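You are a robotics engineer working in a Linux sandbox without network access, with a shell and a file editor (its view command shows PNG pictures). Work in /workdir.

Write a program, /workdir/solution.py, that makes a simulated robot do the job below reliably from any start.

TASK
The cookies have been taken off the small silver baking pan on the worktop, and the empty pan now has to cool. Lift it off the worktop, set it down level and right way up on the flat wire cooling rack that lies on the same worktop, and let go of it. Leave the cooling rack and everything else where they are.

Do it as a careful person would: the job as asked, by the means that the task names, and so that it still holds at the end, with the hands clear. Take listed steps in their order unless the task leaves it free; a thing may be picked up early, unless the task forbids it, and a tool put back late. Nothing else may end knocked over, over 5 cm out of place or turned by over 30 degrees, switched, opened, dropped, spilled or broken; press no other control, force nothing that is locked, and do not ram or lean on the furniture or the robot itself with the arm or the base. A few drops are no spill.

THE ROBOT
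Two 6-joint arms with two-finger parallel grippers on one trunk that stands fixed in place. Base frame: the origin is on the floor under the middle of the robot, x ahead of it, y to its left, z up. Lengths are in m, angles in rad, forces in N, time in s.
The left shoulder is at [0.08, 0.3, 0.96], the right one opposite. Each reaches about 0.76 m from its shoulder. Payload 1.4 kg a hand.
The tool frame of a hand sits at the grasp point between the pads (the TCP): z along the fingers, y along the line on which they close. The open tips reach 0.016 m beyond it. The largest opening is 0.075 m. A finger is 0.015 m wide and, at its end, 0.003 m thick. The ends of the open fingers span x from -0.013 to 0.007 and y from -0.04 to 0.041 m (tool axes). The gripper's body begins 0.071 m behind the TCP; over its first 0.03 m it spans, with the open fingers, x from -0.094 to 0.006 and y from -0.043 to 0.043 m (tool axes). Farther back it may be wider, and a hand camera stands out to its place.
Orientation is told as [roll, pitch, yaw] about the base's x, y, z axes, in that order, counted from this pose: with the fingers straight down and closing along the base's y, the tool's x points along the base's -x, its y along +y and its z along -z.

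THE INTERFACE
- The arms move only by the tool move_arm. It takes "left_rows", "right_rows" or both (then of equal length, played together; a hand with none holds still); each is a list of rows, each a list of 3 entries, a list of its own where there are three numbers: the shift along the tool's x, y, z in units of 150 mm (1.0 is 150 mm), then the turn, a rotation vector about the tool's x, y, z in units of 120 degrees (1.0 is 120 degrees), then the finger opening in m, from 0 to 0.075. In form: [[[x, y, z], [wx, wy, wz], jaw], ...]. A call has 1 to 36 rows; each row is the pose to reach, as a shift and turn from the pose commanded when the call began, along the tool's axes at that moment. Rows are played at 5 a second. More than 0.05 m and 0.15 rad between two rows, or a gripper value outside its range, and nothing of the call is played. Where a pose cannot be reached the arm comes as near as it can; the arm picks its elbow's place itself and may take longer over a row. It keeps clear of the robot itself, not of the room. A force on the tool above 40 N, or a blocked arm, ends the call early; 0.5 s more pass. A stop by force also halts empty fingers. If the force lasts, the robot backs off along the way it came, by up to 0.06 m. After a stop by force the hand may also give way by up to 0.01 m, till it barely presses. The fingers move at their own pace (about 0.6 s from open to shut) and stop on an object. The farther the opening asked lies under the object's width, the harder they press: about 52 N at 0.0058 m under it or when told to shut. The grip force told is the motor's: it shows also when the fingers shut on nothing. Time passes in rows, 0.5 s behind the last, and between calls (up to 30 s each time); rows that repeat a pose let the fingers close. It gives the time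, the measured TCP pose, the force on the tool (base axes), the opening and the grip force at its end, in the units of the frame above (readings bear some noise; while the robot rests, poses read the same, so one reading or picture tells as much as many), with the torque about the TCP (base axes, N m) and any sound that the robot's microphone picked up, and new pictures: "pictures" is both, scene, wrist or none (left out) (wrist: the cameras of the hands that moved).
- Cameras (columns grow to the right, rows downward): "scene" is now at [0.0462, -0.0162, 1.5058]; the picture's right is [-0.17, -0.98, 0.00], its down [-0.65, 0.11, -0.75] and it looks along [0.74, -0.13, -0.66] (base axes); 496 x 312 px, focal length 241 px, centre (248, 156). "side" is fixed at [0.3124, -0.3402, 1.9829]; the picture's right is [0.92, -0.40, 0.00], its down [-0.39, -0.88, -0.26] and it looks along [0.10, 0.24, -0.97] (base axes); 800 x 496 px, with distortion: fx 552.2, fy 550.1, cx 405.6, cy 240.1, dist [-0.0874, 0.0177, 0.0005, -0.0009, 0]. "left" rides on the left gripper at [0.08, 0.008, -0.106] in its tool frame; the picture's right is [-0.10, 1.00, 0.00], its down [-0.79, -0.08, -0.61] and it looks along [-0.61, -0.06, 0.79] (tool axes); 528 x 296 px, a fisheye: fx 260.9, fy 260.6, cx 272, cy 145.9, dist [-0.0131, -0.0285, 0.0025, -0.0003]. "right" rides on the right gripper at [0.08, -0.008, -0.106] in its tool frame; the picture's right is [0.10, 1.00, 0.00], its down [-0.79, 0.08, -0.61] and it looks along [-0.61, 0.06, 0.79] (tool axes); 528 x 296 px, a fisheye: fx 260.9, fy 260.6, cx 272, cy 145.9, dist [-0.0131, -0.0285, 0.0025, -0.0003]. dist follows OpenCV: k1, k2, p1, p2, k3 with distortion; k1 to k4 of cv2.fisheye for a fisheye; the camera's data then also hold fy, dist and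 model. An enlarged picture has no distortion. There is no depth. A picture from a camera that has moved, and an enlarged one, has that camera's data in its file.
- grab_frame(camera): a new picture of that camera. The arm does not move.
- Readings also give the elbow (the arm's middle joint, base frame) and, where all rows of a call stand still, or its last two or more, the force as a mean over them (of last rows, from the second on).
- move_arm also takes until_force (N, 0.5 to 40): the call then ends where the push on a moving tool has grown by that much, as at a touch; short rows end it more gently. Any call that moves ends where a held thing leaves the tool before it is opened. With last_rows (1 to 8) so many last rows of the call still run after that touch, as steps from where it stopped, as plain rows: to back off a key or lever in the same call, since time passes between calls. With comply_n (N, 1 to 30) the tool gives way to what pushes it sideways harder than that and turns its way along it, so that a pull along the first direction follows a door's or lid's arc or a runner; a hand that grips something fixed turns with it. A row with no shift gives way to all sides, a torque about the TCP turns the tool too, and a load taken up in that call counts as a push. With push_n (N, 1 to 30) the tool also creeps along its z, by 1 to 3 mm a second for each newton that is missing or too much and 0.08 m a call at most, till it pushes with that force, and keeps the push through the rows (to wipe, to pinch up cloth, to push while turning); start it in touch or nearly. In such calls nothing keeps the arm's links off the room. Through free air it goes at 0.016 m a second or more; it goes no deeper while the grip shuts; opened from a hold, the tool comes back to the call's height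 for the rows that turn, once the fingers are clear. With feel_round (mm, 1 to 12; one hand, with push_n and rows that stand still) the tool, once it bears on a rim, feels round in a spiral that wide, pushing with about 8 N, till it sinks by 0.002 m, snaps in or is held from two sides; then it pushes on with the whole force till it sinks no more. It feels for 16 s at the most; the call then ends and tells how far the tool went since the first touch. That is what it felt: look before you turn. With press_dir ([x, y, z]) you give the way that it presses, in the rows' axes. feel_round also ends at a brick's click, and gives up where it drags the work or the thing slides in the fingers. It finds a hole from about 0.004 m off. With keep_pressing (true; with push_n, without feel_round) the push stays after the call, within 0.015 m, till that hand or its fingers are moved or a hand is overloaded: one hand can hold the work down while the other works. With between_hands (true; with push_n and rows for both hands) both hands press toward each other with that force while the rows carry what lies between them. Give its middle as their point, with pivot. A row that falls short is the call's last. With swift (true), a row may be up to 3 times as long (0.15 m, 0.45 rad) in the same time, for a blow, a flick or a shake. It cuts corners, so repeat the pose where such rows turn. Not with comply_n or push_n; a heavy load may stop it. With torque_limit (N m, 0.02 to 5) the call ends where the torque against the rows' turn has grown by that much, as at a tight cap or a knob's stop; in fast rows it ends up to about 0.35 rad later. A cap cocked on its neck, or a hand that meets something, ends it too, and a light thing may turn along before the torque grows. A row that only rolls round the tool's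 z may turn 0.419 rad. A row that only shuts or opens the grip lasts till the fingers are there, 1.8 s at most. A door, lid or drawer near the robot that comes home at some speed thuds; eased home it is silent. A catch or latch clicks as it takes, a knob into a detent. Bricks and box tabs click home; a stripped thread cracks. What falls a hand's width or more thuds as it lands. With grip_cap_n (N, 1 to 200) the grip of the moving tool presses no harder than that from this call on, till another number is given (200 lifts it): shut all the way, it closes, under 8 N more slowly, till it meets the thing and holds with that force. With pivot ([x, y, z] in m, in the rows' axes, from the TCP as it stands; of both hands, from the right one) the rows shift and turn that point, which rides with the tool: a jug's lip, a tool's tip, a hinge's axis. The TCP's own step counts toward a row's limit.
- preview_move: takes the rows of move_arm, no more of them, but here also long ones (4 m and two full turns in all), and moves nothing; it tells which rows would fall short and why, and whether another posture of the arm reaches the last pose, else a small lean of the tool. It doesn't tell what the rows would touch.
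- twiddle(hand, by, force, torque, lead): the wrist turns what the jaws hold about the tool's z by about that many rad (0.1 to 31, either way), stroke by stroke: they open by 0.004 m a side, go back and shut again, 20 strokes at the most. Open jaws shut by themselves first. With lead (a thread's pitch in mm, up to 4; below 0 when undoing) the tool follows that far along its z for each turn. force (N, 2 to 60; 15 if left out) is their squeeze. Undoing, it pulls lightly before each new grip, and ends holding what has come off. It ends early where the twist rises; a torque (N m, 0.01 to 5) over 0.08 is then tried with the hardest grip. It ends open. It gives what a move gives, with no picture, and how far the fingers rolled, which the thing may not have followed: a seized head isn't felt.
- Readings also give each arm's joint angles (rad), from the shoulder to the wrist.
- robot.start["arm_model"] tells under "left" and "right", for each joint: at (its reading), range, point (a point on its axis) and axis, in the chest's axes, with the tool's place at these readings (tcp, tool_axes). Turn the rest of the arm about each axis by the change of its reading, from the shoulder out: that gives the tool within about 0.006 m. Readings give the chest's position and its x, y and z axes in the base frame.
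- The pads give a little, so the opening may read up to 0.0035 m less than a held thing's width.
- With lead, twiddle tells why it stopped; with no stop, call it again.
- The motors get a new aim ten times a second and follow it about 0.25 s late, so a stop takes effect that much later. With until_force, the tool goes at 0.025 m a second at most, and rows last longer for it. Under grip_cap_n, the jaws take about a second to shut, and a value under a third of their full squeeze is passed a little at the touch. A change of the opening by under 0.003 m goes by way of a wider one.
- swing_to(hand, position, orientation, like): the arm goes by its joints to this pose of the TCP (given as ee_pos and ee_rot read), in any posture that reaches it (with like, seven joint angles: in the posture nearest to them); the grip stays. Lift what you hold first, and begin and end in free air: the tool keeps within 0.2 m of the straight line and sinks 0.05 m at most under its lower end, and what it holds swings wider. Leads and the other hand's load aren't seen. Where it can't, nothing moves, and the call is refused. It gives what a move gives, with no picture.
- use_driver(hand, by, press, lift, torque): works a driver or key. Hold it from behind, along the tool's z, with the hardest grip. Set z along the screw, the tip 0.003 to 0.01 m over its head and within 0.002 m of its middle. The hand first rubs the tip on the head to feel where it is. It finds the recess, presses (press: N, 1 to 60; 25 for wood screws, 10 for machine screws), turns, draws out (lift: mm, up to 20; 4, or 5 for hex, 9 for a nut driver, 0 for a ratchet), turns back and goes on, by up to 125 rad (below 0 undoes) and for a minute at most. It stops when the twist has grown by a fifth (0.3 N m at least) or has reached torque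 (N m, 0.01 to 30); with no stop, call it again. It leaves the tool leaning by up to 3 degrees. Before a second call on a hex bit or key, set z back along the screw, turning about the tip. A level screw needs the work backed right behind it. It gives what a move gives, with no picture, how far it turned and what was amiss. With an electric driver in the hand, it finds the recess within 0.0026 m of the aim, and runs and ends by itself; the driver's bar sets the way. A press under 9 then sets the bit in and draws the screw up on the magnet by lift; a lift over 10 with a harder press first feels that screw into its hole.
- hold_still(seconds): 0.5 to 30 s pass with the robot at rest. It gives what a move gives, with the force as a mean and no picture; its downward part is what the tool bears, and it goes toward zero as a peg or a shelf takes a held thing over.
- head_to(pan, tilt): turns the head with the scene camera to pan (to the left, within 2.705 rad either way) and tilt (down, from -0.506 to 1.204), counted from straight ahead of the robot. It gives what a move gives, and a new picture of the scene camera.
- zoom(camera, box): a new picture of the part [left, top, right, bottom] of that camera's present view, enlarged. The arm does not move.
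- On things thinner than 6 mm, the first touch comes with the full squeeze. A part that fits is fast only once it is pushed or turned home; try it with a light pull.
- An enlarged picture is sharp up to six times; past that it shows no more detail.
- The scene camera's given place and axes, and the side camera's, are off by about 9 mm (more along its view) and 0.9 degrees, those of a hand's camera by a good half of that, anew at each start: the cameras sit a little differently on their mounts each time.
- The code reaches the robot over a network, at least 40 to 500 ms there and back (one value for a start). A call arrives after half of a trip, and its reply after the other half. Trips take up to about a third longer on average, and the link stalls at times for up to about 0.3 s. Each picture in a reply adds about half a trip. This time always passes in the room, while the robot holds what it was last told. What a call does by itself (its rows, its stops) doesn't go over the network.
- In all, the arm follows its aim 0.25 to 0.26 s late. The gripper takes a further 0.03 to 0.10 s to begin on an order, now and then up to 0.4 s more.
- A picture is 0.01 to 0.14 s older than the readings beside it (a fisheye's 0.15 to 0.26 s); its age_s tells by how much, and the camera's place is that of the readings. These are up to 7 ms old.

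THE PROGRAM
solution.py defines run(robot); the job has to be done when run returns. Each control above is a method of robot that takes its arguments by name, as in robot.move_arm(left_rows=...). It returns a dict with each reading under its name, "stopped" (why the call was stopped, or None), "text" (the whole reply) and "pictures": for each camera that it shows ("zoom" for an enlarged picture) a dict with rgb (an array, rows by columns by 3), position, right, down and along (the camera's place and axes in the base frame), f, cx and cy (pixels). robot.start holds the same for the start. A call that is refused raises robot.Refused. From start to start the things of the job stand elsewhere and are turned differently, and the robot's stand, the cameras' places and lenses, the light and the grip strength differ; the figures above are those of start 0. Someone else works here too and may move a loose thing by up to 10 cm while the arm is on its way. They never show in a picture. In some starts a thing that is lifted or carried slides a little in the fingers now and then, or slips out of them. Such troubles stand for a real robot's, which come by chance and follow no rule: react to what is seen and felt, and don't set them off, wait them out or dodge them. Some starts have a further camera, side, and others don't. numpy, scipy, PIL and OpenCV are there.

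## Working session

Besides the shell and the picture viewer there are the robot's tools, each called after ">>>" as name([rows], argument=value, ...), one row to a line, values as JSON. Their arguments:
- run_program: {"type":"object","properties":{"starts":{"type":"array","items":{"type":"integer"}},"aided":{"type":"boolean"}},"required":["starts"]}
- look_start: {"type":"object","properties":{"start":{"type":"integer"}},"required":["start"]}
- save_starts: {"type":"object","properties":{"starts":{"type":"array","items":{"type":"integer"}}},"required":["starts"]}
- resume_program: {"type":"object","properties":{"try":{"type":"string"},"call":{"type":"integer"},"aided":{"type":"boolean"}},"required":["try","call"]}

Start 0 reads:
time_s: 0.0
left_ee_pos: [0.303, 0.3004, 0.8898]
left_ee_rot: [0.007, 0.008, -0.011]
left_force: [-0.3, 0.2, 0.4]
left_moment: [0.02, 0.0, 0.01]
left_finger_gap: 0.075
left_grip_force: 0.1
left_joint angles: [0.005, 0.131, 0.0, 2.054, 0.965, 1.578, -0.005]
left_elbow: [0.1139, 0.2998, 1.2222]
right_ee_pos: [0.2829, -0.5689, 0.8853]
right_ee_rot: [-0.002, -0.005, -0.005]
right_force: [0.2, 0.6, -0.2]
right_moment: [0.01, 0.01, 0.02]
right_finger_gap: 0.075
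right_grip_force: 0.0
right_joint angles: [-0.791, 0.454, 0.0, 1.642, 1.038, 1.569, -0.787]
right_elbow: [0.156, -0.397, 1.1969]
chest position: [0.0001, 0.0002, 0.96]
chest axes: [[1.0, 0.0, 0.0], [0.0, 1.0, 0.0], [0.0, 0.0, 1.0]]
head pan, tilt: [-0.173, 0.723]
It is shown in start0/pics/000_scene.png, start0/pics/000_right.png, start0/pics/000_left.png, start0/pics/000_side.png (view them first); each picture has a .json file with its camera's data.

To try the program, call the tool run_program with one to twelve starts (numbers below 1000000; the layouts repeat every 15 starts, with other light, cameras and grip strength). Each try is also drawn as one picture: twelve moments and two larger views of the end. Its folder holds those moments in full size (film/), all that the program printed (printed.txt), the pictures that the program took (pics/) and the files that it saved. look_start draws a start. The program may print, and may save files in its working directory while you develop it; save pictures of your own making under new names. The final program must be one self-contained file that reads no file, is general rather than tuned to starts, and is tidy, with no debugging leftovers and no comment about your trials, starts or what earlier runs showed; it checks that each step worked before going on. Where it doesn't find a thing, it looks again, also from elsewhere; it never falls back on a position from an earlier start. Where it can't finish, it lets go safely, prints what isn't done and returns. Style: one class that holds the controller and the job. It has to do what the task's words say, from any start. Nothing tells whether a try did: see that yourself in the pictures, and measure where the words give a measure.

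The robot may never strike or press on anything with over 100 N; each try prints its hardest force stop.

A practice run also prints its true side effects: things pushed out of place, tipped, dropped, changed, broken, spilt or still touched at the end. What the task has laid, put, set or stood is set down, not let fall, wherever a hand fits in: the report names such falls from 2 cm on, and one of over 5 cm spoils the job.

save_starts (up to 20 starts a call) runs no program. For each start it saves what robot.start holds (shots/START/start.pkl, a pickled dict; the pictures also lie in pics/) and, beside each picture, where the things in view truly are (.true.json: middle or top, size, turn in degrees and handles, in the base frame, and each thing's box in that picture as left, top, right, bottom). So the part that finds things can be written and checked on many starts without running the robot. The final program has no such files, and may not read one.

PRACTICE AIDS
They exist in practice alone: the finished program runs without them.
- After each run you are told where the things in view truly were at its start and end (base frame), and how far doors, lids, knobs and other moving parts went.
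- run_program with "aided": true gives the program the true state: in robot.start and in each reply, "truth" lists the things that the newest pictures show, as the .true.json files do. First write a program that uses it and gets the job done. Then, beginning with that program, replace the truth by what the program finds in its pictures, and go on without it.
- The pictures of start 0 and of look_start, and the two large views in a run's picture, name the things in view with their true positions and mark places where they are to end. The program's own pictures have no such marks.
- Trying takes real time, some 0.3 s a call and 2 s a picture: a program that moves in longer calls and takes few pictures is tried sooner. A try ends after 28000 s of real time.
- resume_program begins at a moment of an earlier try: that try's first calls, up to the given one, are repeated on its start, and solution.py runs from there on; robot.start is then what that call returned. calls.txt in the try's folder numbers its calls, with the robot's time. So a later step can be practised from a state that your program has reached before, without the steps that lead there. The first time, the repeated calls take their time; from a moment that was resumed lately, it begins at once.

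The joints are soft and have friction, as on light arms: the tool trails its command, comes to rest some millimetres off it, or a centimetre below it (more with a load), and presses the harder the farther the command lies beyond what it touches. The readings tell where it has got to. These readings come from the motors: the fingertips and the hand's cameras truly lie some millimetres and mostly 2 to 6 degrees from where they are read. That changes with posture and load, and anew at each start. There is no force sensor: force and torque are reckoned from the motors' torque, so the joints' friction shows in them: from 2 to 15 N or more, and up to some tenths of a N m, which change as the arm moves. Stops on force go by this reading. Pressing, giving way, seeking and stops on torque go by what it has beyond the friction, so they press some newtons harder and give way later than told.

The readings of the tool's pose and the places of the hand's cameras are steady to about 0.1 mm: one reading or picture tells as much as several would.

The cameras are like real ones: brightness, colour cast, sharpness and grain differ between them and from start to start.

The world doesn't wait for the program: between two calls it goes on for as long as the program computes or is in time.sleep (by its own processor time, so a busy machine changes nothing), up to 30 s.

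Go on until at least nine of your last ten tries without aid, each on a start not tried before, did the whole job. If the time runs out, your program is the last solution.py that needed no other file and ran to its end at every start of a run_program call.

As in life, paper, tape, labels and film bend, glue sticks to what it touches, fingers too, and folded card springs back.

```bash
cd /workdir; ls -laR . | head -50; cat start0/pics/*.json
```

```text
.:
total 16
drwxr-xr-x  4 agent agent 4096 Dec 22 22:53 .
drwxr-xr-x 22 root  root  4096 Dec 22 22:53 ..
drwxr-xr-x  2 agent agent 4096 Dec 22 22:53 pics
drwxr-xr-x  3 agent agent 4096 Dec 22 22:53 start0

./pics:
total 8
drwxr-xr-x 2 agent agent 4096 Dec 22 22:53 .
drwxr-xr-x 4 agent agent 4096 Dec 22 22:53 ..

./start0:
total 12
drwxr-xr-x 3 agent agent 4096 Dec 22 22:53 .
drwxr-xr-x 4 agent agent 4096 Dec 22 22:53 ..
drwxr-xr-x 2 agent agent 4096 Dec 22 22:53 pics

./start0/pics:
total 1220
drwxr-xr-x 2 agent agent   4096 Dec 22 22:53 .
drwxr-xr-x 3 agent agent   4096 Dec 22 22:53 ..
-rw-r--r-- 1 agent agent    276 Jan  1  1970 000_left.json
-rw-r--r-- 1 agent agent 193818 Jan  1  1970 000_left.png
-rw-r--r-- 1 agent agent    276 Jan  1  1970 000_right.json
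-rw-r--r-- 1 agent agent 191644 Jan  1  1970 000_right.png
-rw-r--r-- 1 agent agent    197 Jan  1  1970 000_scene.json
-rw-r--r-- 1 agent agent 254541 Jan  1  1970 000_scene.png
-rw-r--r-- 1 agent agent    278 Jan  1  1970 000_side.json
-rw-r--r-- 1 agent agent 575978 Jan  1  1970 000_side.png
{"position": [0.2251, 0.3091, 0.9969], "right": [0.108, 0.9941, 0.0064], "down": [0.7921, -0.0899, 0.6038], "along": [0.6008, -0.0601, -0.7972], "f": 260.9, "cx": 272.0, "cy": 145.9, "fy": 260.6, "dist": [-0.0131, -0.0285, 0.0025, -0.0003], "model": "fisheye", "age_s": 0.212}{"position": [0.2039, -0.576, 0.9904], "right": [-0.0935, 0.9957, -0.0028], "down": [0.7846, 0.0754, 0.6154], "along": [0.613, 0.0554, -0.7882], "f": 260.9, "cx": 272.0, "cy": 145.9, "fy": 260.6, "dist": [-0.0131, -0.0285, 0.0025, -0.0003], "model": "fisheye", "age_s": 0.223}{"position": [0.0462, -0.0162, 1.5058], "right": [-0.1725, -0.985, 0.0], "down": [-0.651, 0.114, -0.7505], "along": [0.7392, -0.1295, -0.6609], "f": 241.2, "cx": 248.0, "cy": 156.0, "age_s": 0.109}{"position": [0.3124, -0.3402, 1.9829], "right": [0.9151, -0.4031, 0.0], "down": [-0.3893, -0.8838, -0.2595], "along": [0.1046, 0.2375, -0.9658], "f": 552.2, "cx": 405.6, "cy": 240.1, "fy": 550.1, "dist": [-0.0874, 0.0177, 0.0005, -0.0009, 0], "model": "radial", "age_s": 0.101}
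```

View /workdir/start0/pics/000_scene.png

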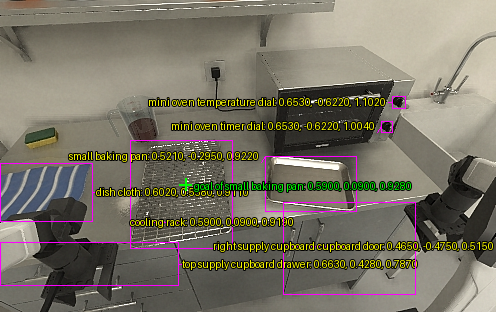

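View /workdir/start0/pics/000_side.png

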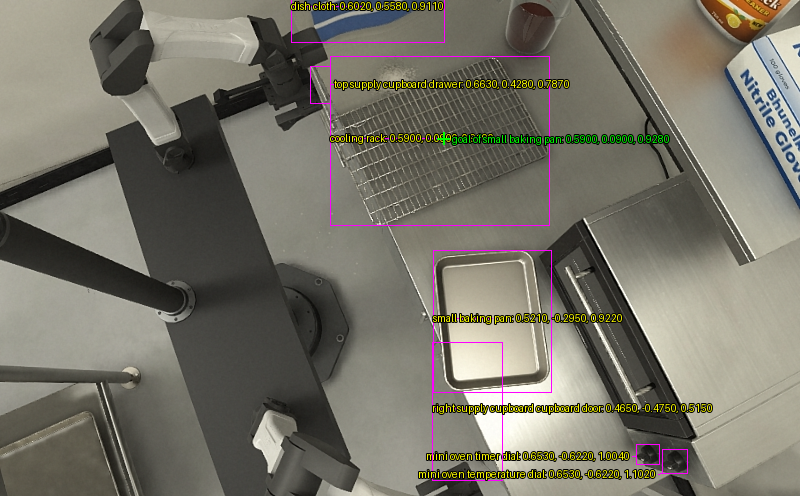

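View /workdir/start0/pics/000_right.png

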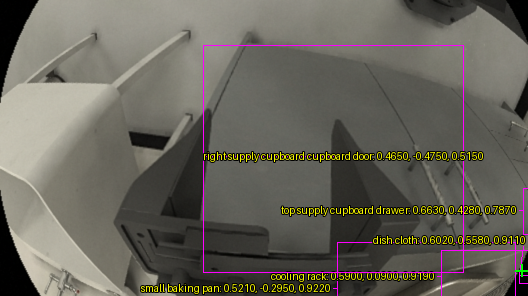

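View /workdir/start0/pics/000_left.png

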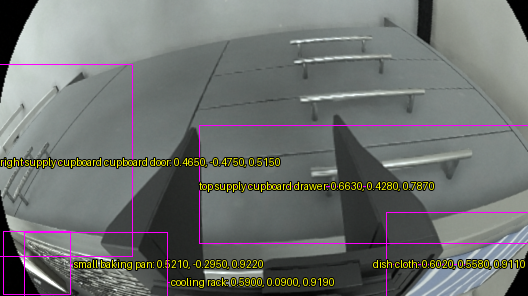

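>>> save_starts(starts=[0,1,2,3,4,5,6,7,8,9,10,11,12,13,14])

```text
shots/0: start.pkl, pics/000_scene.true.json, pics/000_right.true.json, pics/000_left.true.json, pics/000_side.true.json
shots/1: start.pkl, pics/000_scene.true.json, pics/000_right.true.json, pics/000_left.true.json, pics/000_side.true.json
shots/2: start.pkl, pics/000_scene.true.json, pics/000_right.true.json, pics/000_left.true.json, pics/000_side.true.json
shots/3: start.pkl, pics/000_scene.true.json, pics/000_right.true.json, pics/000_left.true.json, pics/000_side.true.json
shots/4: start.pkl, pics/000_scene.true.json, pics/000_right.true.json, pics/000_left.true.json, pics/000_side.true.json
shots/5: start.pkl, pics/000_scene.true.json, pics/000_right.true.json, pics/000_left.true.json, pics/000_side.true.json
shots/6: start.pkl, pics/000_scene.true.json, pics/000_right.true.json, pics/000_left.true.json, pics/000_side.true.json
shots/7: start.pkl, pics/000_scene.true.json, pics/000_right.true.json, pics/000_left.true.json, pics/000_side.true.json
shots/8: start.pkl, pics/000_scene.true.json, pics/000_right.true.json, pics/000_left.true.json, pics/000_side.true.json
shots/9: start.pkl, pics/000_scene.true.json, pics/000_right.true.json, pics/000_left.true.json, pics/000_side.true.json
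shots/10: start.pkl, pics/000_scene.true.json, pics/000_right.true.json, pics/000_left.true.json, pics/000_side.true.json
shots/11: start.pkl, pics/000_scene.true.json, pics/000_right.true.json, pics/000_left.true.json, pics/000_side.true.json
shots/12: start.pkl, pics/000_scene.true.json, pics/000_right.true.json, pics/000_left.true.json, pics/000_side.true.json
shots/13: start.pkl, pics/000_scene.true.json, pics/000_right.true.json, pics/000_left.true.json, pics/000_side.true.json
shots/14: start.pkl, pics/000_scene.true.json, pics/000_right.true.json, pics/000_left.true.json, pics/000_side.true.json
```

```bash
cd /workdir; nproc; free -g; python3 -c "import cv2,numpy,scipy,sys;print(cv2.__version__,numpy.__version__,scipy.__version__,sys.version)"; pip list 2>/dev/null
```

```text
2
               total        used        free      shared  buff/cache   available
Mem:               3           0           3           0           0           3
Swap:              0           0           0
4.12.0 2.3.5 1.16.1 3.13.15 (main, Aug  5 2026, 12:25:43) [GCC 15.3.0]
```

```bash
cd /workdir; ls shots/0 shots/0/pics shots/1/pics; cat shots/0/pics/000_scene.true.json; echo; python3 -c "
import pickle,pprint
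d=pickle.load(open('shots/0/start.pkl','rb'))
for k,v in d.items():
    if k=='pictures':
        for c,p in v.items(): print(c,{a:(b.shape if a=='rgb' else b) for a,b in p.items()})
    else: print(k,':',v)
"
```

```text
shots/0:
pics
start.pkl

shots/0/pics:
000_left.json
000_left.png
000_left.true.json
000_right.json
000_right.png
000_right.true.json
000_scene.json
000_scene.png
000_scene.true.json
000_side.json
000_side.png
000_side.true.json

shots/1/pics:
000_left.json
000_left.png
000_left.true.json
000_right.json
000_right.png
000_right.true.json
000_scene.json
000_scene.png
000_scene.true.json
000_side.json
000_side.png
000_side.true.json
{"time_s": 0.0, "things": [{"name": "small baking pan", "centre": [0.521, -0.295, 0.922], "size": [0.26, 0.2, 0.025], "yaw": 71.0, "tilt": 0, "foot_top_z": [0.91, 0.935], "box": [265, 156, 356, 211]}, {"name": "cooling rack", "top": [0.59, 0.09, 0.928], "size": [0.38, 0.24], "yaw": 0.0}, {"name": "cooling rack", "centre": [0.59, 0.09, 0.919], "size": [0.4, 0.26, 0.018], "yaw": 0.0, "tilt": 0, "foot_top_z": [0.91, 0.928], "box": [130, 140, 232, 248]}, {"name": "dish cloth", "centre": [0.602, 0.558, 0.911], "corners": [[0.741, 0.715, 0.911], [0.433, 0.717, 0.911], [0.444, 0.412, 0.912], [0.752, 0.411, 0.911]], "top_z": 0.914, "own_corners": [[0.433, 0.717, 0.911], [0.444, 0.412, 0.912], [0.752, 0.411, 0.911], [0.741, 0.715, 0.911]], "lies_open": 1.0, "box": [0, 163, 92, 221]}, {"name": "top supply cupboard drawer", "centre": [0.663, 0.428, 0.787], "handles": [[0.418, 0.428, 0.805]], "moves": "slides", "axis": [-1.0, 0.0, 0.0], "now": 0.0, "shut_open": [0.0, 0.475], "box": [0, 242, 178, 285]}, {"name": "mini oven timer dial", "centre": [0.653, -0.622, 1.004], "handles": [[0.654, -0.622, 1.004]], "moves": "turns", "axis": [1.0, 0.0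, 0.0], "pivot": [0.663, -0.622, 1.004], "now": -0.0, "shut_open": [0.0, 270.0], "box": [381, 121, 392, 132]}, {"name": "right supply cupboard cupboard door", "centre": [0.465, -0.475, 0.515], "handles": [[0.418, -0.318, 0.756]], "moves": "turns", "axis": [0.0, 0.0, 1.0], "pivot": [0.456, -0.678, 0.514], "now": 0.0, "shut_open": [0.0, 94.0], "box": [283, 202, 415, 294]}, {"name": "mini oven temperature dial", "centre": [0.653, -0.622, 1.102], "handles": [[0.654, -0.622, 1.102]], "moves": "turns", "axis": [1.0, 0.0, 0.0], "pivot": [0.663, -0.622, 1.102], "now": -0.0, "shut_open": [0.0, 270.0], "box": [392, 96, 405, 108]}]}
stopped : None
text : time_s: 0.0
left_ee_pos: [0.303, 0.3004, 0.8898]
left_ee_rot: [0.007, 0.008, -0.011]
left_force: [-0.3, 0.2, 0.4]
left_moment: [0.02, 0.0, 0.01]
left_finger_gap: 0.075
left_grip_force: 0.1
left_joint angles: [0.005, 0.131, 0.0, 2.054, 0.965, 1.578, -0.005]
left_elbow: [0.1139, 0.2998, 1.2222]
right_ee_pos: [0.2829, -0.5689, 0.8853]
right_ee_rot: [-0.002, -0.005, -0.005]
right_force: [0.2, 0.6, -0.2]
right_moment: [0.01, 0.01, 0.02]
right_finger_gap: 0.075
right_grip_force: 0.0
right_joint angles: [-0.791, 0.454, 0.0, 1.642, 1.038, 1.569, -0.787]
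right_elbow: [0.156, -0.397, 1.1969]
chest position: [0.0001, 0.0002, 0.96]
chest axes: [[1.0, 0.0, 0.0], [0.0, 1.0, 0.0], [0.0, 0.0, 1.0]]
head pan, tilt: [-0.173, 0.723]
time_s : 0.0
left_ee_pos : [0.303, 0.3004, 0.8898]
left_ee_rot : [0.007, 0.008, -0.011]
left_force : [-0.3, 0.2, 0.4]
left_moment : [0.02, 0.0, 0.01]
left_finger_gap : 0.075
left_grip_force : 0.1
left_joint angles : [0.005, 0.131, 0.0, 2.054, 0.965, 1.578, -0.005]
left_elbow : [0.1139, 0.2998, 1.2222]
right_ee_pos : [0.2829, -0.5689, 0.8853]
right_ee_rot : [-0.002, -0.005, -0.005]
right_force : [0.2, 0.6, -0.2]
right_moment : [0.01, 0.01, 0.02]
right_finger_gap : 0.075
right_grip_force : 0.0
right_joint angles : [-0.791, 0.454, 0.0, 1.642, 1.038, 1.569, -0.787]
right_elbow : [0.156, -0.397, 1.1969]
chest position : [0.0001, 0.0002, 0.96]
chest axes : [[1.0, 0.0, 0.0], [0.0, 1.0, 0.0], [0.0, 0.0, 1.0]]
head pan, tilt : [-0.173, 0.723]
scene {'position': array([ 0.0462, -0.0162,  1.5058]), 'right': array([-0.1725, -0.985 ,  0.    ]), 'down': array([-0.651 ,  0.114 , -0.7505]), 'along': array([ 0.7392, -0.1295, -0.6609]), 'f': 241.2, 'cx': 248.0, 'cy': 156.0, 'age_s': 0.109, 'rgb': (312, 496, 3)}
right {'position': array([ 0.2039, -0.576 ,  0.9904]), 'right': array([-0.0935,  0.9957, -0.0028]), 'down': array([0.7846, 0.0754, 0.6154]), 'along': array([ 0.613 ,  0.0554, -0.7882]), 'f': 260.9, 'cx': 272.0, 'cy': 145.9, 'fy': 260.6, 'dist': array([-0.0131, -0.0285,  0.0025, -0.0003]), 'model': 'fisheye', 'age_s': 0.223, 'rgb': (296, 528, 3)}
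left {'position': array([0.2251, 0.3091, 0.9969]), 'right': array([0.108 , 0.9941, 0.0064]), 'down': array([ 0.7921, -0.0899,  0.6038]), 'along': array([ 0.6008, -0.0601, -0.7972]), 'f': 260.9, 'cx': 272.0, 'cy': 145.9, 'fy': 260.6, 'dist': array([-0.0131, -0.0285,  0.0025, -0.0003]), 'model': 'fisheye', 'age_s': 0.212, 'rgb': (296, 528, 3)}
side {'position': array([ 0.3124, -0.3402,  1.9829]), 'right': array([ 0.9151, -0.4031,  0.    ]), 'down': array([-0.3893, -0.8838, -0.2595]), 'along': array([ 0.1046,  0.2375, -0.9658]), 'f': 552.2, 'cx': 405.6, 'cy': 240.1, 'fy': 550.1, 'dist': array([-0.0874,  0.0177,  0.0005, -0.0009,  0.    ]), 'model': 'radial', 'age_s': 0.101, 'rgb': (496, 800, 3)}
arm_model : {'left': {'at': [0.00524, 0.13073, 0.0, 2.05425, 0.96517, 1.5783, -0.00559], 'range': [[-2.58309, 3.01942], [-1.53589, 2.05949], [0.0, 0.0], [0.03491, 3.05433], [-1.53589, 1.53589], [0.03491, 3.10669], [-2.05949, 2.05949]], 'point': [[0.06, 0.3, -0.0409], [0.08, 0.2999, 0.0], [0.08, 0.2999, 0.0], [0.1144, 0.2997, 0.2617], [0.3492, 0.2985, 0.1696], [0.3881, 0.2983, 0.0952], [0.3483, 0.2988, 0.0603]], 'axis': [[0.0, 0.0, -1.0], [0.0052, 1.0, 0.0], [0.0, 0.0, 0.0], [0.0052, 1.0, 0.0], [0.0052, 1.0, 0.0], [1.0, -0.0052, -0.0086], [0.0086, -0.0076, 0.9999]], 'slides': [False, False, False, False, False, False, False], 'tcp': [0.3031, 0.3002, -0.0703], 'tool_axes': [[-0.9999, 0.0109, 0.0087], [0.011, 0.9999, 0.0075], [-0.0086, 0.0076, -0.9999]]}, 'right': {'at': [-0.79081, 0.45431, 0.0, 1.64305, 1.03899, 1.56853, -0.78627], 'range': [[-2.58309, 3.01942], [-1.53589, 2.05949], [0.0, 0.0], [0.03491, 3.05433], [-1.53589, 1.53589], [0.03491, 3.10669], [-2.05949, 2.05949]], 'point': [[0.06, -0.3, -0.0409], [0.0741, -0.3142, 0.0], [0.0741, -0.3142, 0.0], [0.1556, -0.3966, 0.2372], [0.3257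, -0.5686, 0.1659], [0.3538, -0.597, 0.0922], [0.3262, -0.569, 0.0566]], 'axis': [[0.0, 0.0, 1.0], [0.7109, 0.7033, 0.0], [0.0, 0.0, 0.0], [0.7109, 0.7033, 0.0], [0.7109, 0.7033, 0.0], [-0.7033, 0.7109, -0.0052], [0.0053, -0.0021, -1.0]], 'slides': [False, False, False, False, False, False, False], 'tcp': [0.2829, -0.569, -0.0746], 'tool_axes': [[-1.0, 0.0045, -0.0053], [0.0045, 1.0, -0.0021], [0.0053, -0.0021, -1.0]]}}
```

```bash
cd /workdir; python3 -c "
import pickle,json,numpy as np,cv2
ims=[]
for s in range(15):
    d=pickle.load(open(f'shots/{s}/start.pkl','rb'))
    print(s,list(d['pictures']),d['left_ee_pos'],d['right_ee_pos'],d.get('chest position'),d['pictures']['scene']['f'],d['pictures']['scene']['position'],d.get('head pan, tilt'))
    t=json.load(open(f'shots/{s}/pics/000_scene.true.json'))
    if isinstance(t,dict): t=t.get('things',t)
    for o in t:
        if 'pan' in str(o) or 'rack' in str(o): print('    ',o)
    im=d['pictures']['scene']['rgb'].copy()
    cv2.putText(im,str(s),(5,25),0,0.9,(255,0,0),2)
    ims.append(cv2.resize(im,(496,312)))
ims.append(ims[0]*0)
for k in range(2):
    m=np.vstack([np.hstack(ims[k*9+i*3:k*9+i*3+3]) for i in range(3 if k==0 else 2)])
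    cv2.imwrite(f'pics/m{k}.png',m[...,::-1])
"
```

```text
0 ['scene', 'right', 'left', 'side'] [0.303, 0.3004, 0.8898] [0.2829, -0.5689, 0.8853] [0.0001, 0.0002, 0.96] 241.2 [ 0.0462 -0.0162  1.5058] [-0.173, 0.723]
     {'name': 'small baking pan', 'centre': [0.521, -0.295, 0.922], 'size': [0.26, 0.2, 0.025], 'yaw': 71.0, 'tilt': 0, 'foot_top_z': [0.91, 0.935], 'box': [265, 156, 356, 211]}
     {'name': 'cooling rack', 'top': [0.59, 0.09, 0.928], 'size': [0.38, 0.24], 'yaw': 0.0}
     {'name': 'cooling rack', 'centre': [0.59, 0.09, 0.919], 'size': [0.4, 0.26, 0.018], 'yaw': 0.0, 'tilt': 0, 'foot_top_z': [0.91, 0.928], 'box': [130, 140, 232, 248]}
1 ['scene', 'right', 'left', 'side'] [0.3065, 0.3, 0.8848] [0.3048, -0.299, 0.8839] [-0.0, 0.0, 0.9601] 194.6 [ 0.0333 -0.0016  1.485 ] [-0.019, 0.962]
     {'name': 'small baking pan', 'centre': [0.528, -0.103, 0.922], 'size': [0.26, 0.2, 0.025], 'yaw': -85.0, 'tilt': 0, 'foot_top_z': [0.91, 0.935], 'box': [241, 114, 314, 157]}
     {'name': 'cooling rack', 'top': [0.619, 0.18, 0.928], 'size': [0.38, 0.24], 'yaw': 0.0}
     {'name': 'cooling rack', 'centre': [0.619, 0.18, 0.919], 'size': [0.4, 0.26, 0.018], 'yaw': 0.0, 'tilt': 0, 'foot_top_z': [0.91, 0.928], 'box': [165, 89, 238, 160]}
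2 ['scene', 'right', 'left', 'side'] [0.3063, 0.3009, 0.8844] [0.3027, -0.3002, 0.8842] [0.0002, 0.0001, 0.96] 198.7 [0.0395 0.0073 1.4931] [0.086, 0.864]
     {'name': 'small baking pan', 'centre': [0.655, -0.119, 0.922], 'size': [0.26, 0.2, 0.025], 'yaw': -166.0, 'tilt': 0, 'foot_top_z': [0.91, 0.935], 'box': [260, 114, 321, 162]}
     {'name': 'cooling rack', 'top': [0.599, 0.165, 0.928], 'size': [0.38, 0.24], 'yaw': 1.0}
     {'name': 'cooling rack', 'centre': [0.599, 0.165, 0.919], 'size': [0.4, 0.26, 0.018], 'yaw': 1.0, 'tilt': 0, 'foot_top_z': [0.91, 0.928], 'box': [175, 110, 253, 184]}
3 ['scene', 'right', 'left', 'side'] [0.3069, 0.3018, 0.8852] [0.3067, -0.3, 0.8846] [0.0001, 0.0, 0.9599] 232.6 [0.0449 0.0105 1.5018] [0.115, 0.766]
     {'name': 'small baking pan', 'centre': [0.543, -0.168, 0.922], 'size': [0.26, 0.2, 0.025], 'yaw': 64.0, 'tilt': 0, 'foot_top_z': [0.91, 0.935], 'box': [276, 153, 373, 225]}
     {'name': 'cooling rack', 'top': [0.59, 0.143, 0.928], 'size': [0.38, 0.24], 'yaw': 0.0}
     {'name': 'cooling rack', 'centre': [0.59, 0.143, 0.919], 'size': [0.4, 0.26, 0.018], 'yaw': 0.0, 'tilt': 0, 'foot_top_z': [0.91, 0.928], 'box': [175, 128, 270, 222]}
4 ['scene', 'right', 'left', 'side'] [0.3076, 0.298, 0.8852] [0.3057, -0.3009, 0.8845] [0.0, -0.0001, 0.96] 247.7 [0.0321 0.0099 1.4844] [0.126, 0.97]
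     {'name': 'small baking pan', 'centre': [0.519, -0.227, 0.922], 'size': [0.26, 0.2, 0.025], 'yaw': 81.0, 'tilt': 0, 'foot_top_z': [0.91, 0.935], 'box': [299, 99, 393, 160]}
     {'name': 'cooling rack', 'top': [0.554, 0.163, 0.928], 'size': [0.38, 0.24], 'yaw': -108.0}
     {'name': 'cooling rack', 'centre': [0.554, 0.163, 0.919], 'size': [0.4, 0.26, 0.018], 'yaw': -108.0, 'tilt': 0, 'foot_top_z': [0.91, 0.928], 'box': [154, 70, 291, 164]}
5 ['scene', 'right', 'left', 'side'] [0.3057, 0.3013, 0.8854] [0.3067, -0.3, 0.8843] [0.0001, -0.0001, 0.9601] 194.5 [ 0.0262 -0.0237  1.4814] [-0.318, 1.009]
     {'name': 'small baking pan', 'centre': [0.53, -0.298, 0.922], 'size': [0.26, 0.2, 0.025], 'yaw': 89.0, 'tilt': 0, 'foot_top_z': [0.91, 0.935], 'box': [239, 88, 315, 136]}
     {'name': 'cooling rack', 'top': [0.591, 0.107, 0.928], 'size': [0.38, 0.24], 'yaw': -90.0}
     {'name': 'cooling rack', 'centre': [0.591, 0.107, 0.919], 'size': [0.4, 0.26, 0.018], 'yaw': -90.0, 'tilt': 0, 'foot_top_z': [0.91, 0.928], 'box': [113, 93, 229, 168]}
6 ['scene', 'right', 'left', 'side'] [0.2371, 0.4632, 1.0345] [0.307, -0.2973, 0.8847] [-0.0002, 0.0001, 0.9599] 211.6 [ 0.0423 -0.0061  1.4972] [-0.068, 0.819]
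     {'name': 'small baking pan', 'centre': [0.532, -0.114, 0.922], 'size': [0.26, 0.2, 0.025], 'yaw': 163.0, 'tilt': 0, 'foot_top_z': [0.91, 0.935], 'box': [233, 136, 299, 199]}
     {'name': 'cooling rack', 'top': [0.56, 0.214, 0.928], 'size': [0.38, 0.24], 'yaw': -2.0}
     {'name': 'cooling rack', 'centre': [0.56, 0.214, 0.919], 'size': [0.4, 0.26, 0.018], 'yaw': -2.0, 'tilt': 0, 'foot_top_z': [0.91, 0.928], 'box': [120, 127, 216, 217]}
7 ['scene', 'right', 'left', 'side'] [0.3058, 0.2978, 0.8855] [0.307, -0.3019, 0.8848] [-0.0, 0.0003, 0.9601] 214.9 [ 0.0287 -0.0092  1.4806] [-0.122, 1.018]
     {'name': 'small baking pan', 'centre': [0.534, -0.229, 0.922], 'size': [0.26, 0.2, 0.025], 'yaw': -91.0, 'tilt': 0, 'foot_top_z': [0.91, 0.935], 'box': [256, 85, 338, 132]}
     {'name': 'cooling rack', 'top': [0.575, 0.061, 0.928], 'size': [0.38, 0.24], 'yaw': -2.0}
     {'name': 'cooling rack', 'centre': [0.575, 0.061, 0.919], 'size': [0.4, 0.26, 0.018], 'yaw': -2.0, 'tilt': 0, 'foot_top_z': [0.91, 0.928], 'box': [169, 68, 253, 158]}
8 ['scene', 'right', 'left', 'side'] [0.3066, 0.3006, 0.8846] [0.3078, -0.3024, 0.8848] [0.0, -0.0001, 0.9602] 192.3 [0.0458 0.0138 1.5042] [0.15, 0.74]
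     {'name': 'small baking pan', 'centre': [0.565, -0.095, 0.922], 'size': [0.26, 0.2, 0.025], 'yaw': 82.0, 'tilt': 0, 'foot_top_z': [0.91, 0.935], 'box': [257, 158, 329, 207]}
     {'name': 'cooling rack', 'top': [0.59, 0.238, 0.928], 'size': [0.38, 0.24], 'yaw': 0.0}
     {'name': 'cooling rack', 'centre': [0.59, 0.238, 0.919], 'size': [0.4, 0.26, 0.018], 'yaw': 0.0, 'tilt': 0, 'foot_top_z': [0.91, 0.928], 'box': [176, 138, 250, 213]}
9 ['scene', 'right', 'left', 'side'] [0.3069, 0.3022, 0.8854] [0.3072, -0.3005, 0.8844] [-0.0, 0.0001, 0.9602] 237.9 [ 0.0384 -0.0073  1.4917] [-0.086, 0.881]
     {'name': 'small baking pan', 'centre': [0.53, -0.221, 0.922], 'size': [0.26, 0.2, 0.025], 'yaw': -92.0, 'tilt': 0, 'foot_top_z': [0.91, 0.935], 'box': [259, 123, 352, 174]}
     {'name': 'cooling rack', 'top': [0.555, 0.184, 0.928], 'size': [0.38, 0.24], 'yaw': 90.0}
     {'name': 'cooling rack', 'centre': [0.555, 0.184, 0.919], 'size': [0.4, 0.26, 0.018], 'yaw': 90.0, 'tilt': 0, 'foot_top_z': [0.91, 0.928], 'box': [109, 119, 239, 188]}
10 ['scene', 'right', 'left', 'side'] [0.304, 0.3, 0.8868] [0.3064, -0.2977, 0.884] [0.0, 0.0, 0.96] 234.1 [ 0.0431 -0.0132  1.4996] [-0.147, 0.791]
     {'name': 'small baking pan', 'centre': [0.532, -0.213, 0.922], 'size': [0.26, 0.2, 0.025], 'yaw': -93.0, 'tilt': 0, 'foot_top_z': [0.91, 0.935], 'box': [248, 147, 336, 199]}
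     {'name': 'cooling rack', 'top': [0.59, 0.102, 0.928], 'size': [0.38, 0.24], 'yaw': 0.0}
     {'name': 'cooling rack', 'centre': [0.59, 0.102, 0.919], 'size': [0.4, 0.26, 0.018], 'yaw': 0.0, 'tilt': 0, 'foot_top_z': [0.91, 0.928], 'box': [144, 129, 238, 229]}
11 ['scene', 'right', 'left', 'side'] [0.3044, 0.3019, 0.8857] [0.3067, -0.3021, 0.8846] [-0.0001, -0.0001, 0.9601] 191.8 [0.0217 0.0021 1.4738] [0.03, 1.115]
     {'name': 'small baking pan', 'centre': [0.504, -0.248, 0.922], 'size': [0.26, 0.2, 0.025], 'yaw': -90.0, 'tilt': 0, 'foot_top_z': [0.91, 0.935], 'box': [284, 79, 358, 124]}
     {'name': 'cooling rack', 'top': [0.552, 0.147, 0.928], 'size': [0.38, 0.24], 'yaw': 71.0}
     {'name': 'cooling rack', 'centre': [0.552, 0.147, 0.919], 'size': [0.4, 0.26, 0.018], 'yaw': 71.0, 'tilt': 0, 'foot_top_z': [0.91, 0.928], 'box': [150, 56, 273, 133]}
12 ['scene', 'right', 'left', 'side'] [0.307, 0.3016, 0.8848] [0.306, -0.3001, 0.8844] [0.0, -0.0002, 0.9602] 238.1 [0.0455 0.0236 1.5074] [0.253, 0.705]
     {'name': 'small baking pan', 'centre': [0.654, -0.121, 0.922], 'size': [0.26, 0.2, 0.025], 'yaw': 18.0, 'tilt': 0, 'foot_top_z': [0.91, 0.935], 'box': [298, 152, 379, 211]}
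     {'name': 'cooling rack', 'top': [0.59, 0.196, 0.928], 'size': [0.38, 0.24], 'yaw': 0.0}
     {'name': 'cooling rack', 'centre': [0.59, 0.196, 0.919], 'size': [0.4, 0.26, 0.018], 'yaw': 0.0, 'tilt': 0, 'foot_top_z': [0.91, 0.928], 'box': [186, 138, 283, 235]}
13 ['scene', 'right', 'left', 'side'] [0.306, 0.3, 0.8841] [0.3031, -0.2999, 0.8841] [0.0001, -0.0002, 0.96] 222.9 [ 0.0348 -0.004   1.4869] [-0.049, 0.939]
     {'name': 'small baking pan', 'centre': [0.549, -0.145, 0.922], 'size': [0.26, 0.2, 0.025], 'yaw': 80.0, 'tilt': 0, 'foot_top_z': [0.91, 0.935], 'box': [242, 104, 323, 153]}
     {'name': 'cooling rack', 'top': [0.59, 0.163, 0.928], 'size': [0.38, 0.24], 'yaw': 0.0}
     {'name': 'cooling rack', 'centre': [0.59, 0.163, 0.919], 'size': [0.4, 0.26, 0.018], 'yaw': 0.0, 'tilt': 0, 'foot_top_z': [0.91, 0.928], 'box': [146, 85, 231, 172]}
14 ['scene', 'right', 'left', 'side'] [0.3067, 0.2985, 0.8847] [0.3066, -0.2995, 0.8842] [-0.0, -0.0001, 0.96] 190.5 [0.0321 0.0065 1.484 ] [0.084, 0.976]
     {'name': 'small baking pan', 'centre': [0.534, -0.127, 0.922], 'size': [0.26, 0.2, 0.025], 'yaw': 149.0, 'tilt': 0, 'foot_top_z': [0.91, 0.935], 'box': [253, 105, 327, 168]}
     {'name': 'cooling rack', 'top': [0.59, 0.187, 0.928], 'size': [0.38, 0.24], 'yaw': 0.0}
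     {'name': 'cooling rack', 'centre': [0.59, 0.187, 0.919], 'size': [0.4, 0.26, 0.018], 'yaw': 0.0, 'tilt': 0, 'foot_top_z': [0.91, 0.928], 'box': [167, 87, 247, 163]}
```

View /workdir/pics/m0.png

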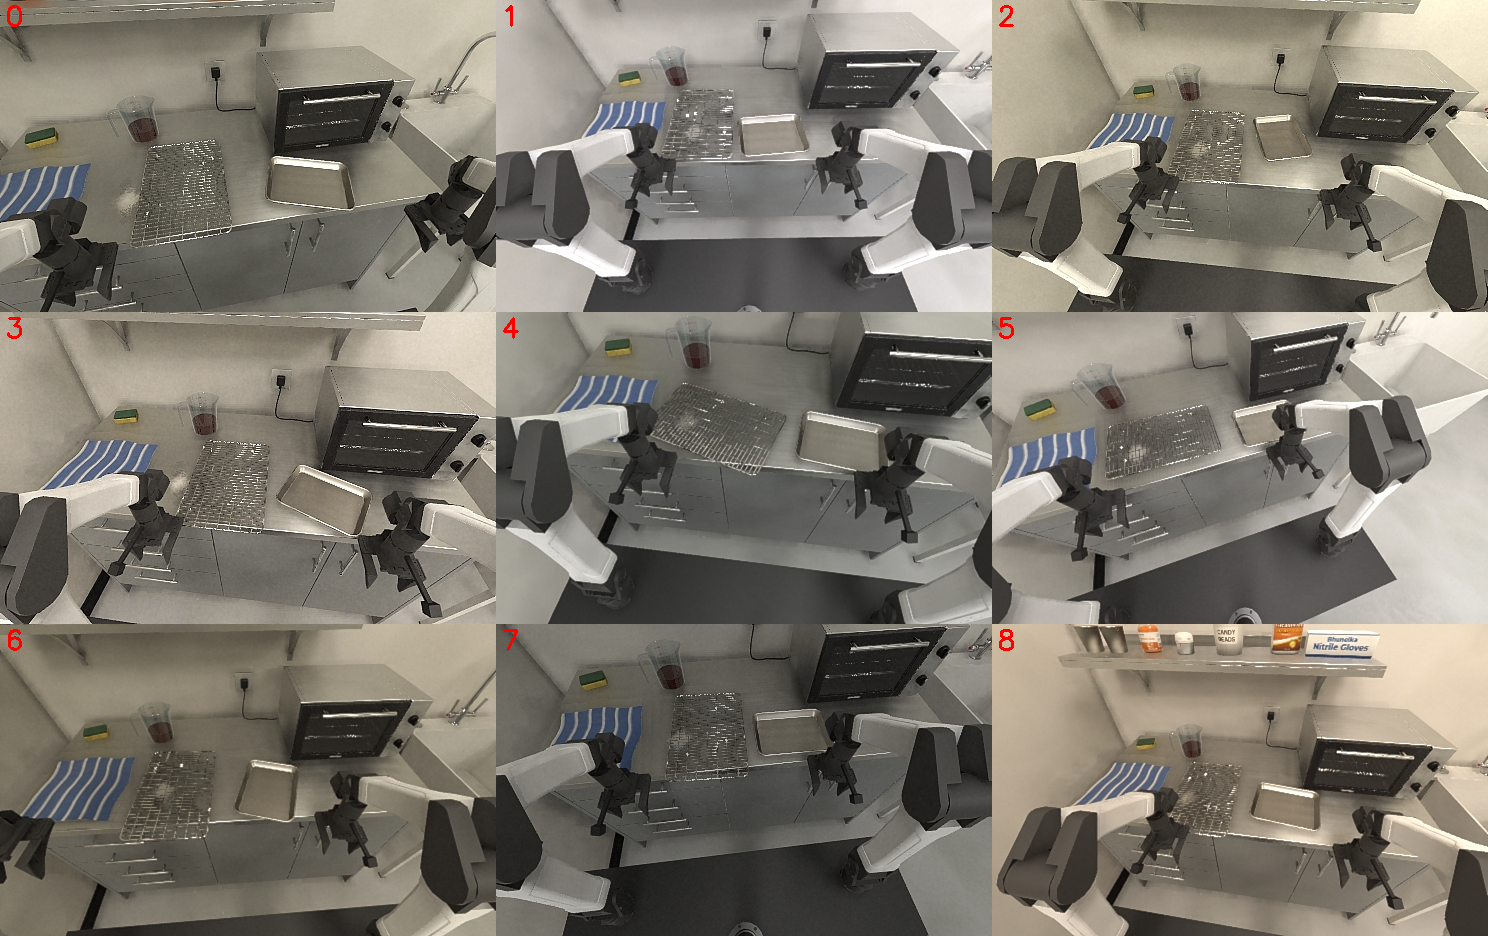

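View /workdir/pics/m1.png

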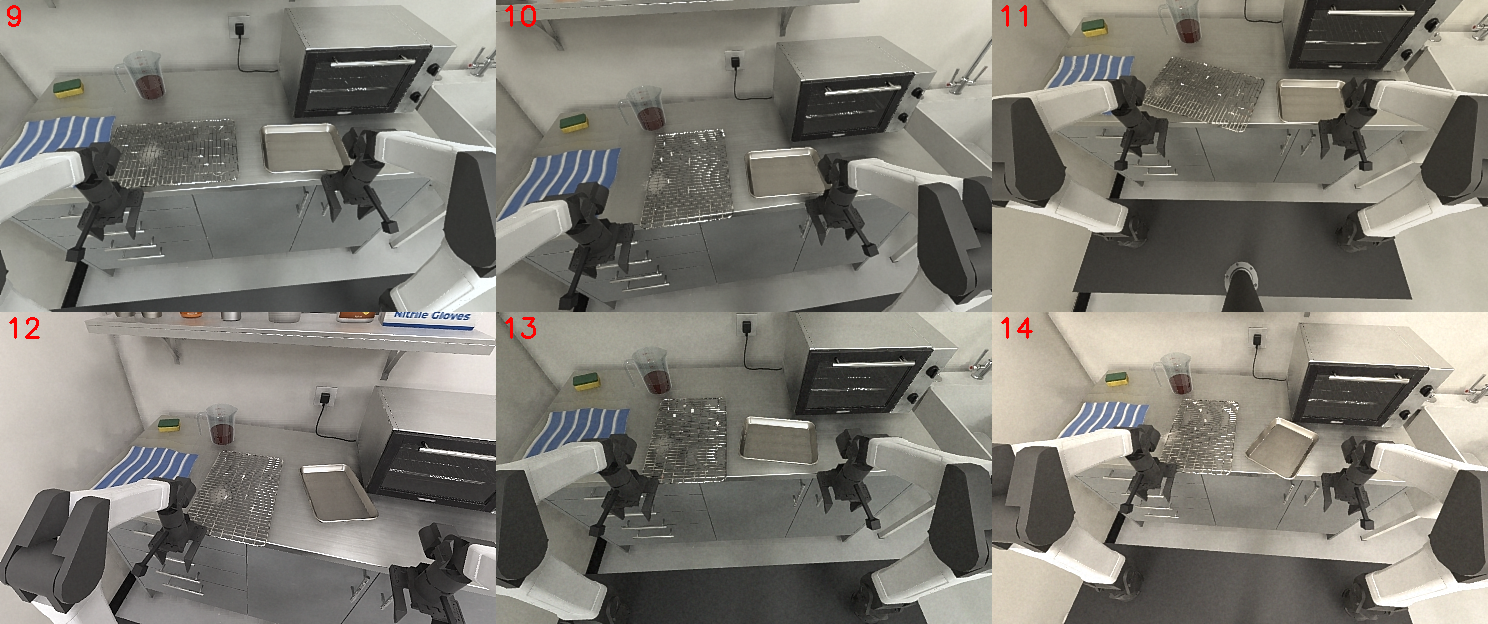

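```bash
cd /workdir; python3 -c "
import pickle,json,numpy as np,cv2
ims=[]
for s in range(15):
    d=pickle.load(open(f'shots/{s}/start.pkl','rb'))
    p=d['pictures']['side']
    print(s,p['rgb'].shape,p['position'],p['along'],p['f'],p.get('model'), '|', d['pictures']['right']['f'], d['pictures']['right'].get('model'),d['pictures']['right']['rgb'].shape, d['pictures']['scene'].get('model'), d['pictures']['scene']['rgb'].shape)
    t=json.load(open(f'shots/{s}/pics/000_scene.true.json'))['things']
    print('      ',[(o['name'],o['centre']) for o in t if 'timer' in o['name'] or 'door' in o['name']])
    im=p['rgb'].copy()
    cv2.putText(im,str(s),(5,35),0,1.3,(255,0,0),3)
    ims.append(cv2.resize(im,(480,298)))
ims.append(ims[0]*0)
m=np.vstack([np.hstack(ims[i*4:i*4+4]) for i in range(4)])
cv2.imwrite(f'pics/m0.png',m[...,::-1])
d=pickle.load(open(f'shots/0/start.pkl','rb'))
im=d['pictures']['side']['rgb'][220:420,400:600]
im2=d['pictures']['scene']['rgb'][130:230,255:365]
cv2.imwrite('pics/z.png',np.hstack([cv2.resize(im,None,fx=3,fy=3,interpolation=cv2.INTER_CUBIC),cv2.resize(im2,None,fx=6,fy=6,interpolation=cv2.INTER_CUBIC)])[...,::-1])
"
```

```text
0 (496, 800, 3) [ 0.3124 -0.3402  1.9829] [ 0.1046  0.2375 -0.9658] 552.2 radial | 260.9 fisheye (296, 528, 3) None (312, 496, 3)
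       [('mini oven timer dial', [0.653, -0.622, 1.004]), ('right supply cupboard cupboard door', [0.465, -0.475, 0.515])]
1 (496, 800, 3) [0.5075 0.2814 1.8679] [ 0.0186 -0.2683 -0.9631] 630.3 radial | 260.9 fisheye (296, 528, 3) None (312, 496, 3)
       [('mini oven door', [0.667, -0.451, 1.053]), ('left supply cupboard cupboard door', [0.465, -0.118, 0.515])]
2 (496, 800, 3) [0.5784 0.2756 1.8797] [-0.0389 -0.2455 -0.9686] 605.1 radial | 260.9 fisheye (296, 528, 3) None (312, 496, 3)
       [('mini oven door', [0.667, -0.451, 1.053]), ('left supply cupboard cupboard door', [0.465, -0.118, 0.515])]
3 (496, 800, 3) [ 0.5928 -0.2357  1.8911] [-0.1161  0.2949 -0.9484] 630.3 radial | 260.9 fisheye (296, 528, 3) None (312, 496, 3)
       [('mini oven door', [0.667, -0.351, 1.053]), ('right supply cupboard cupboard door', [0.465, -0.425, 0.515])]
4 (496, 800, 3) [ 0.5309 -0.2128  1.9266] [-0.0619  0.18   -0.9817] 556.0 radial | 260.9 fisheye (296, 528, 3) None (312, 496, 3)
       [('mini oven door', [0.667, -0.401, 1.053]), ('right supply cupboard cupboard door', [0.465, -0.475, 0.515])]
5 (496, 800, 3) [ 0.5516 -0.2443  1.9235] [-0.0767  0.1782 -0.981 ] 556.9 radial | 260.9 fisheye (296, 528, 3) None (312, 496, 3)
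       [('mini oven door', [0.667, -0.451, 1.053]), ('left supply cupboard cupboard door', [0.465, -0.118, 0.515])]
6 (496, 800, 3) [0.2089 0.0704 1.907 ] [ 0.2489  0.0908 -0.9643] 605.2 radial | 260.9 fisheye (296, 528, 3) None (312, 496, 3)
       [('mini oven door', [0.667, -0.401, 1.053]), ('right supply cupboard cupboard door', [0.465, -0.475, 0.515])]
7 (496, 800, 3) [ 0.4159 -0.3179  1.8724] [ 0.0158  0.2622 -0.9649] 587.1 radial | 260.9 fisheye (296, 528, 3) None (312, 496, 3)
       [('left supply cupboard cupboard door', [0.465, -0.168, 0.515]), ('mini oven door', [0.667, -0.501, 1.053])]
8 (496, 800, 3) [0.501  0.255  1.9049] [ 0.034  -0.2086 -0.9774] 630.3 radial | 260.9 fisheye (296, 528, 3) None (312, 496, 3)
       [('mini oven door', [0.667, -0.351, 1.053]), ('right supply cupboard cupboard door', [0.465, -0.425, 0.515])]
9 (496, 800, 3) [0.7156 0.1358 1.8866] [-0.2457 -0.1444 -0.9585] 482.8 radial | 260.9 fisheye (296, 528, 3) None (312, 496, 3)
       [('mini oven door', [0.667, -0.401, 1.053]), ('right supply cupboard cupboard door', [0.465, -0.475, 0.515])]
10 (496, 800, 3) [ 0.262  -0.2331  1.8569] [ 0.2067  0.2467 -0.9468] 588.3 radial | 260.9 fisheye (296, 528, 3) None (312, 496, 3)
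       [('mini oven door', [0.667, -0.451, 1.053]), ('left supply cupboard cupboard door', [0.465, -0.118, 0.515])]
11 (496, 800, 3) [ 0.2179 -0.19    1.8916] [ 0.2577  0.1962 -0.9461] 560.3 radial | 260.9 fisheye (296, 528, 3) None (312, 496, 3)
       [('mini oven door', [0.667, -0.351, 1.053]), ('right supply cupboard cupboard door', [0.465, -0.425, 0.515])]
12 (496, 800, 3) [0.5355 0.1802 1.911 ] [ 0.052  -0.174  -0.9834] 630.3 radial | 260.9 fisheye (296, 528, 3) None (312, 496, 3)
       [('mini oven door', [0.667, -0.401, 1.053]), ('right supply cupboard cupboard door', [0.465, -0.475, 0.515])]
13 (496, 800, 3) [0.4389 0.1154 1.9012] [ 0.0761 -0.0914 -0.9929] 630.3 radial | 260.9 fisheye (296, 528, 3) None (312, 496, 3)
       [('mini oven door', [0.667, -0.401, 1.053]), ('right supply cupboard cupboard door', [0.465, -0.475, 0.515])]
14 (496, 800, 3) [ 0.1281 -0.0154  2.1904] [ 0.2998  0.0212 -0.9538] 630.3 radial | 260.9 fisheye (296, 528, 3) None (312, 496, 3)
       [('mini oven door', [0.667, -0.351, 1.053]), ('right supply cupboard cupboard door', [0.465, -0.425, 0.515])]
```

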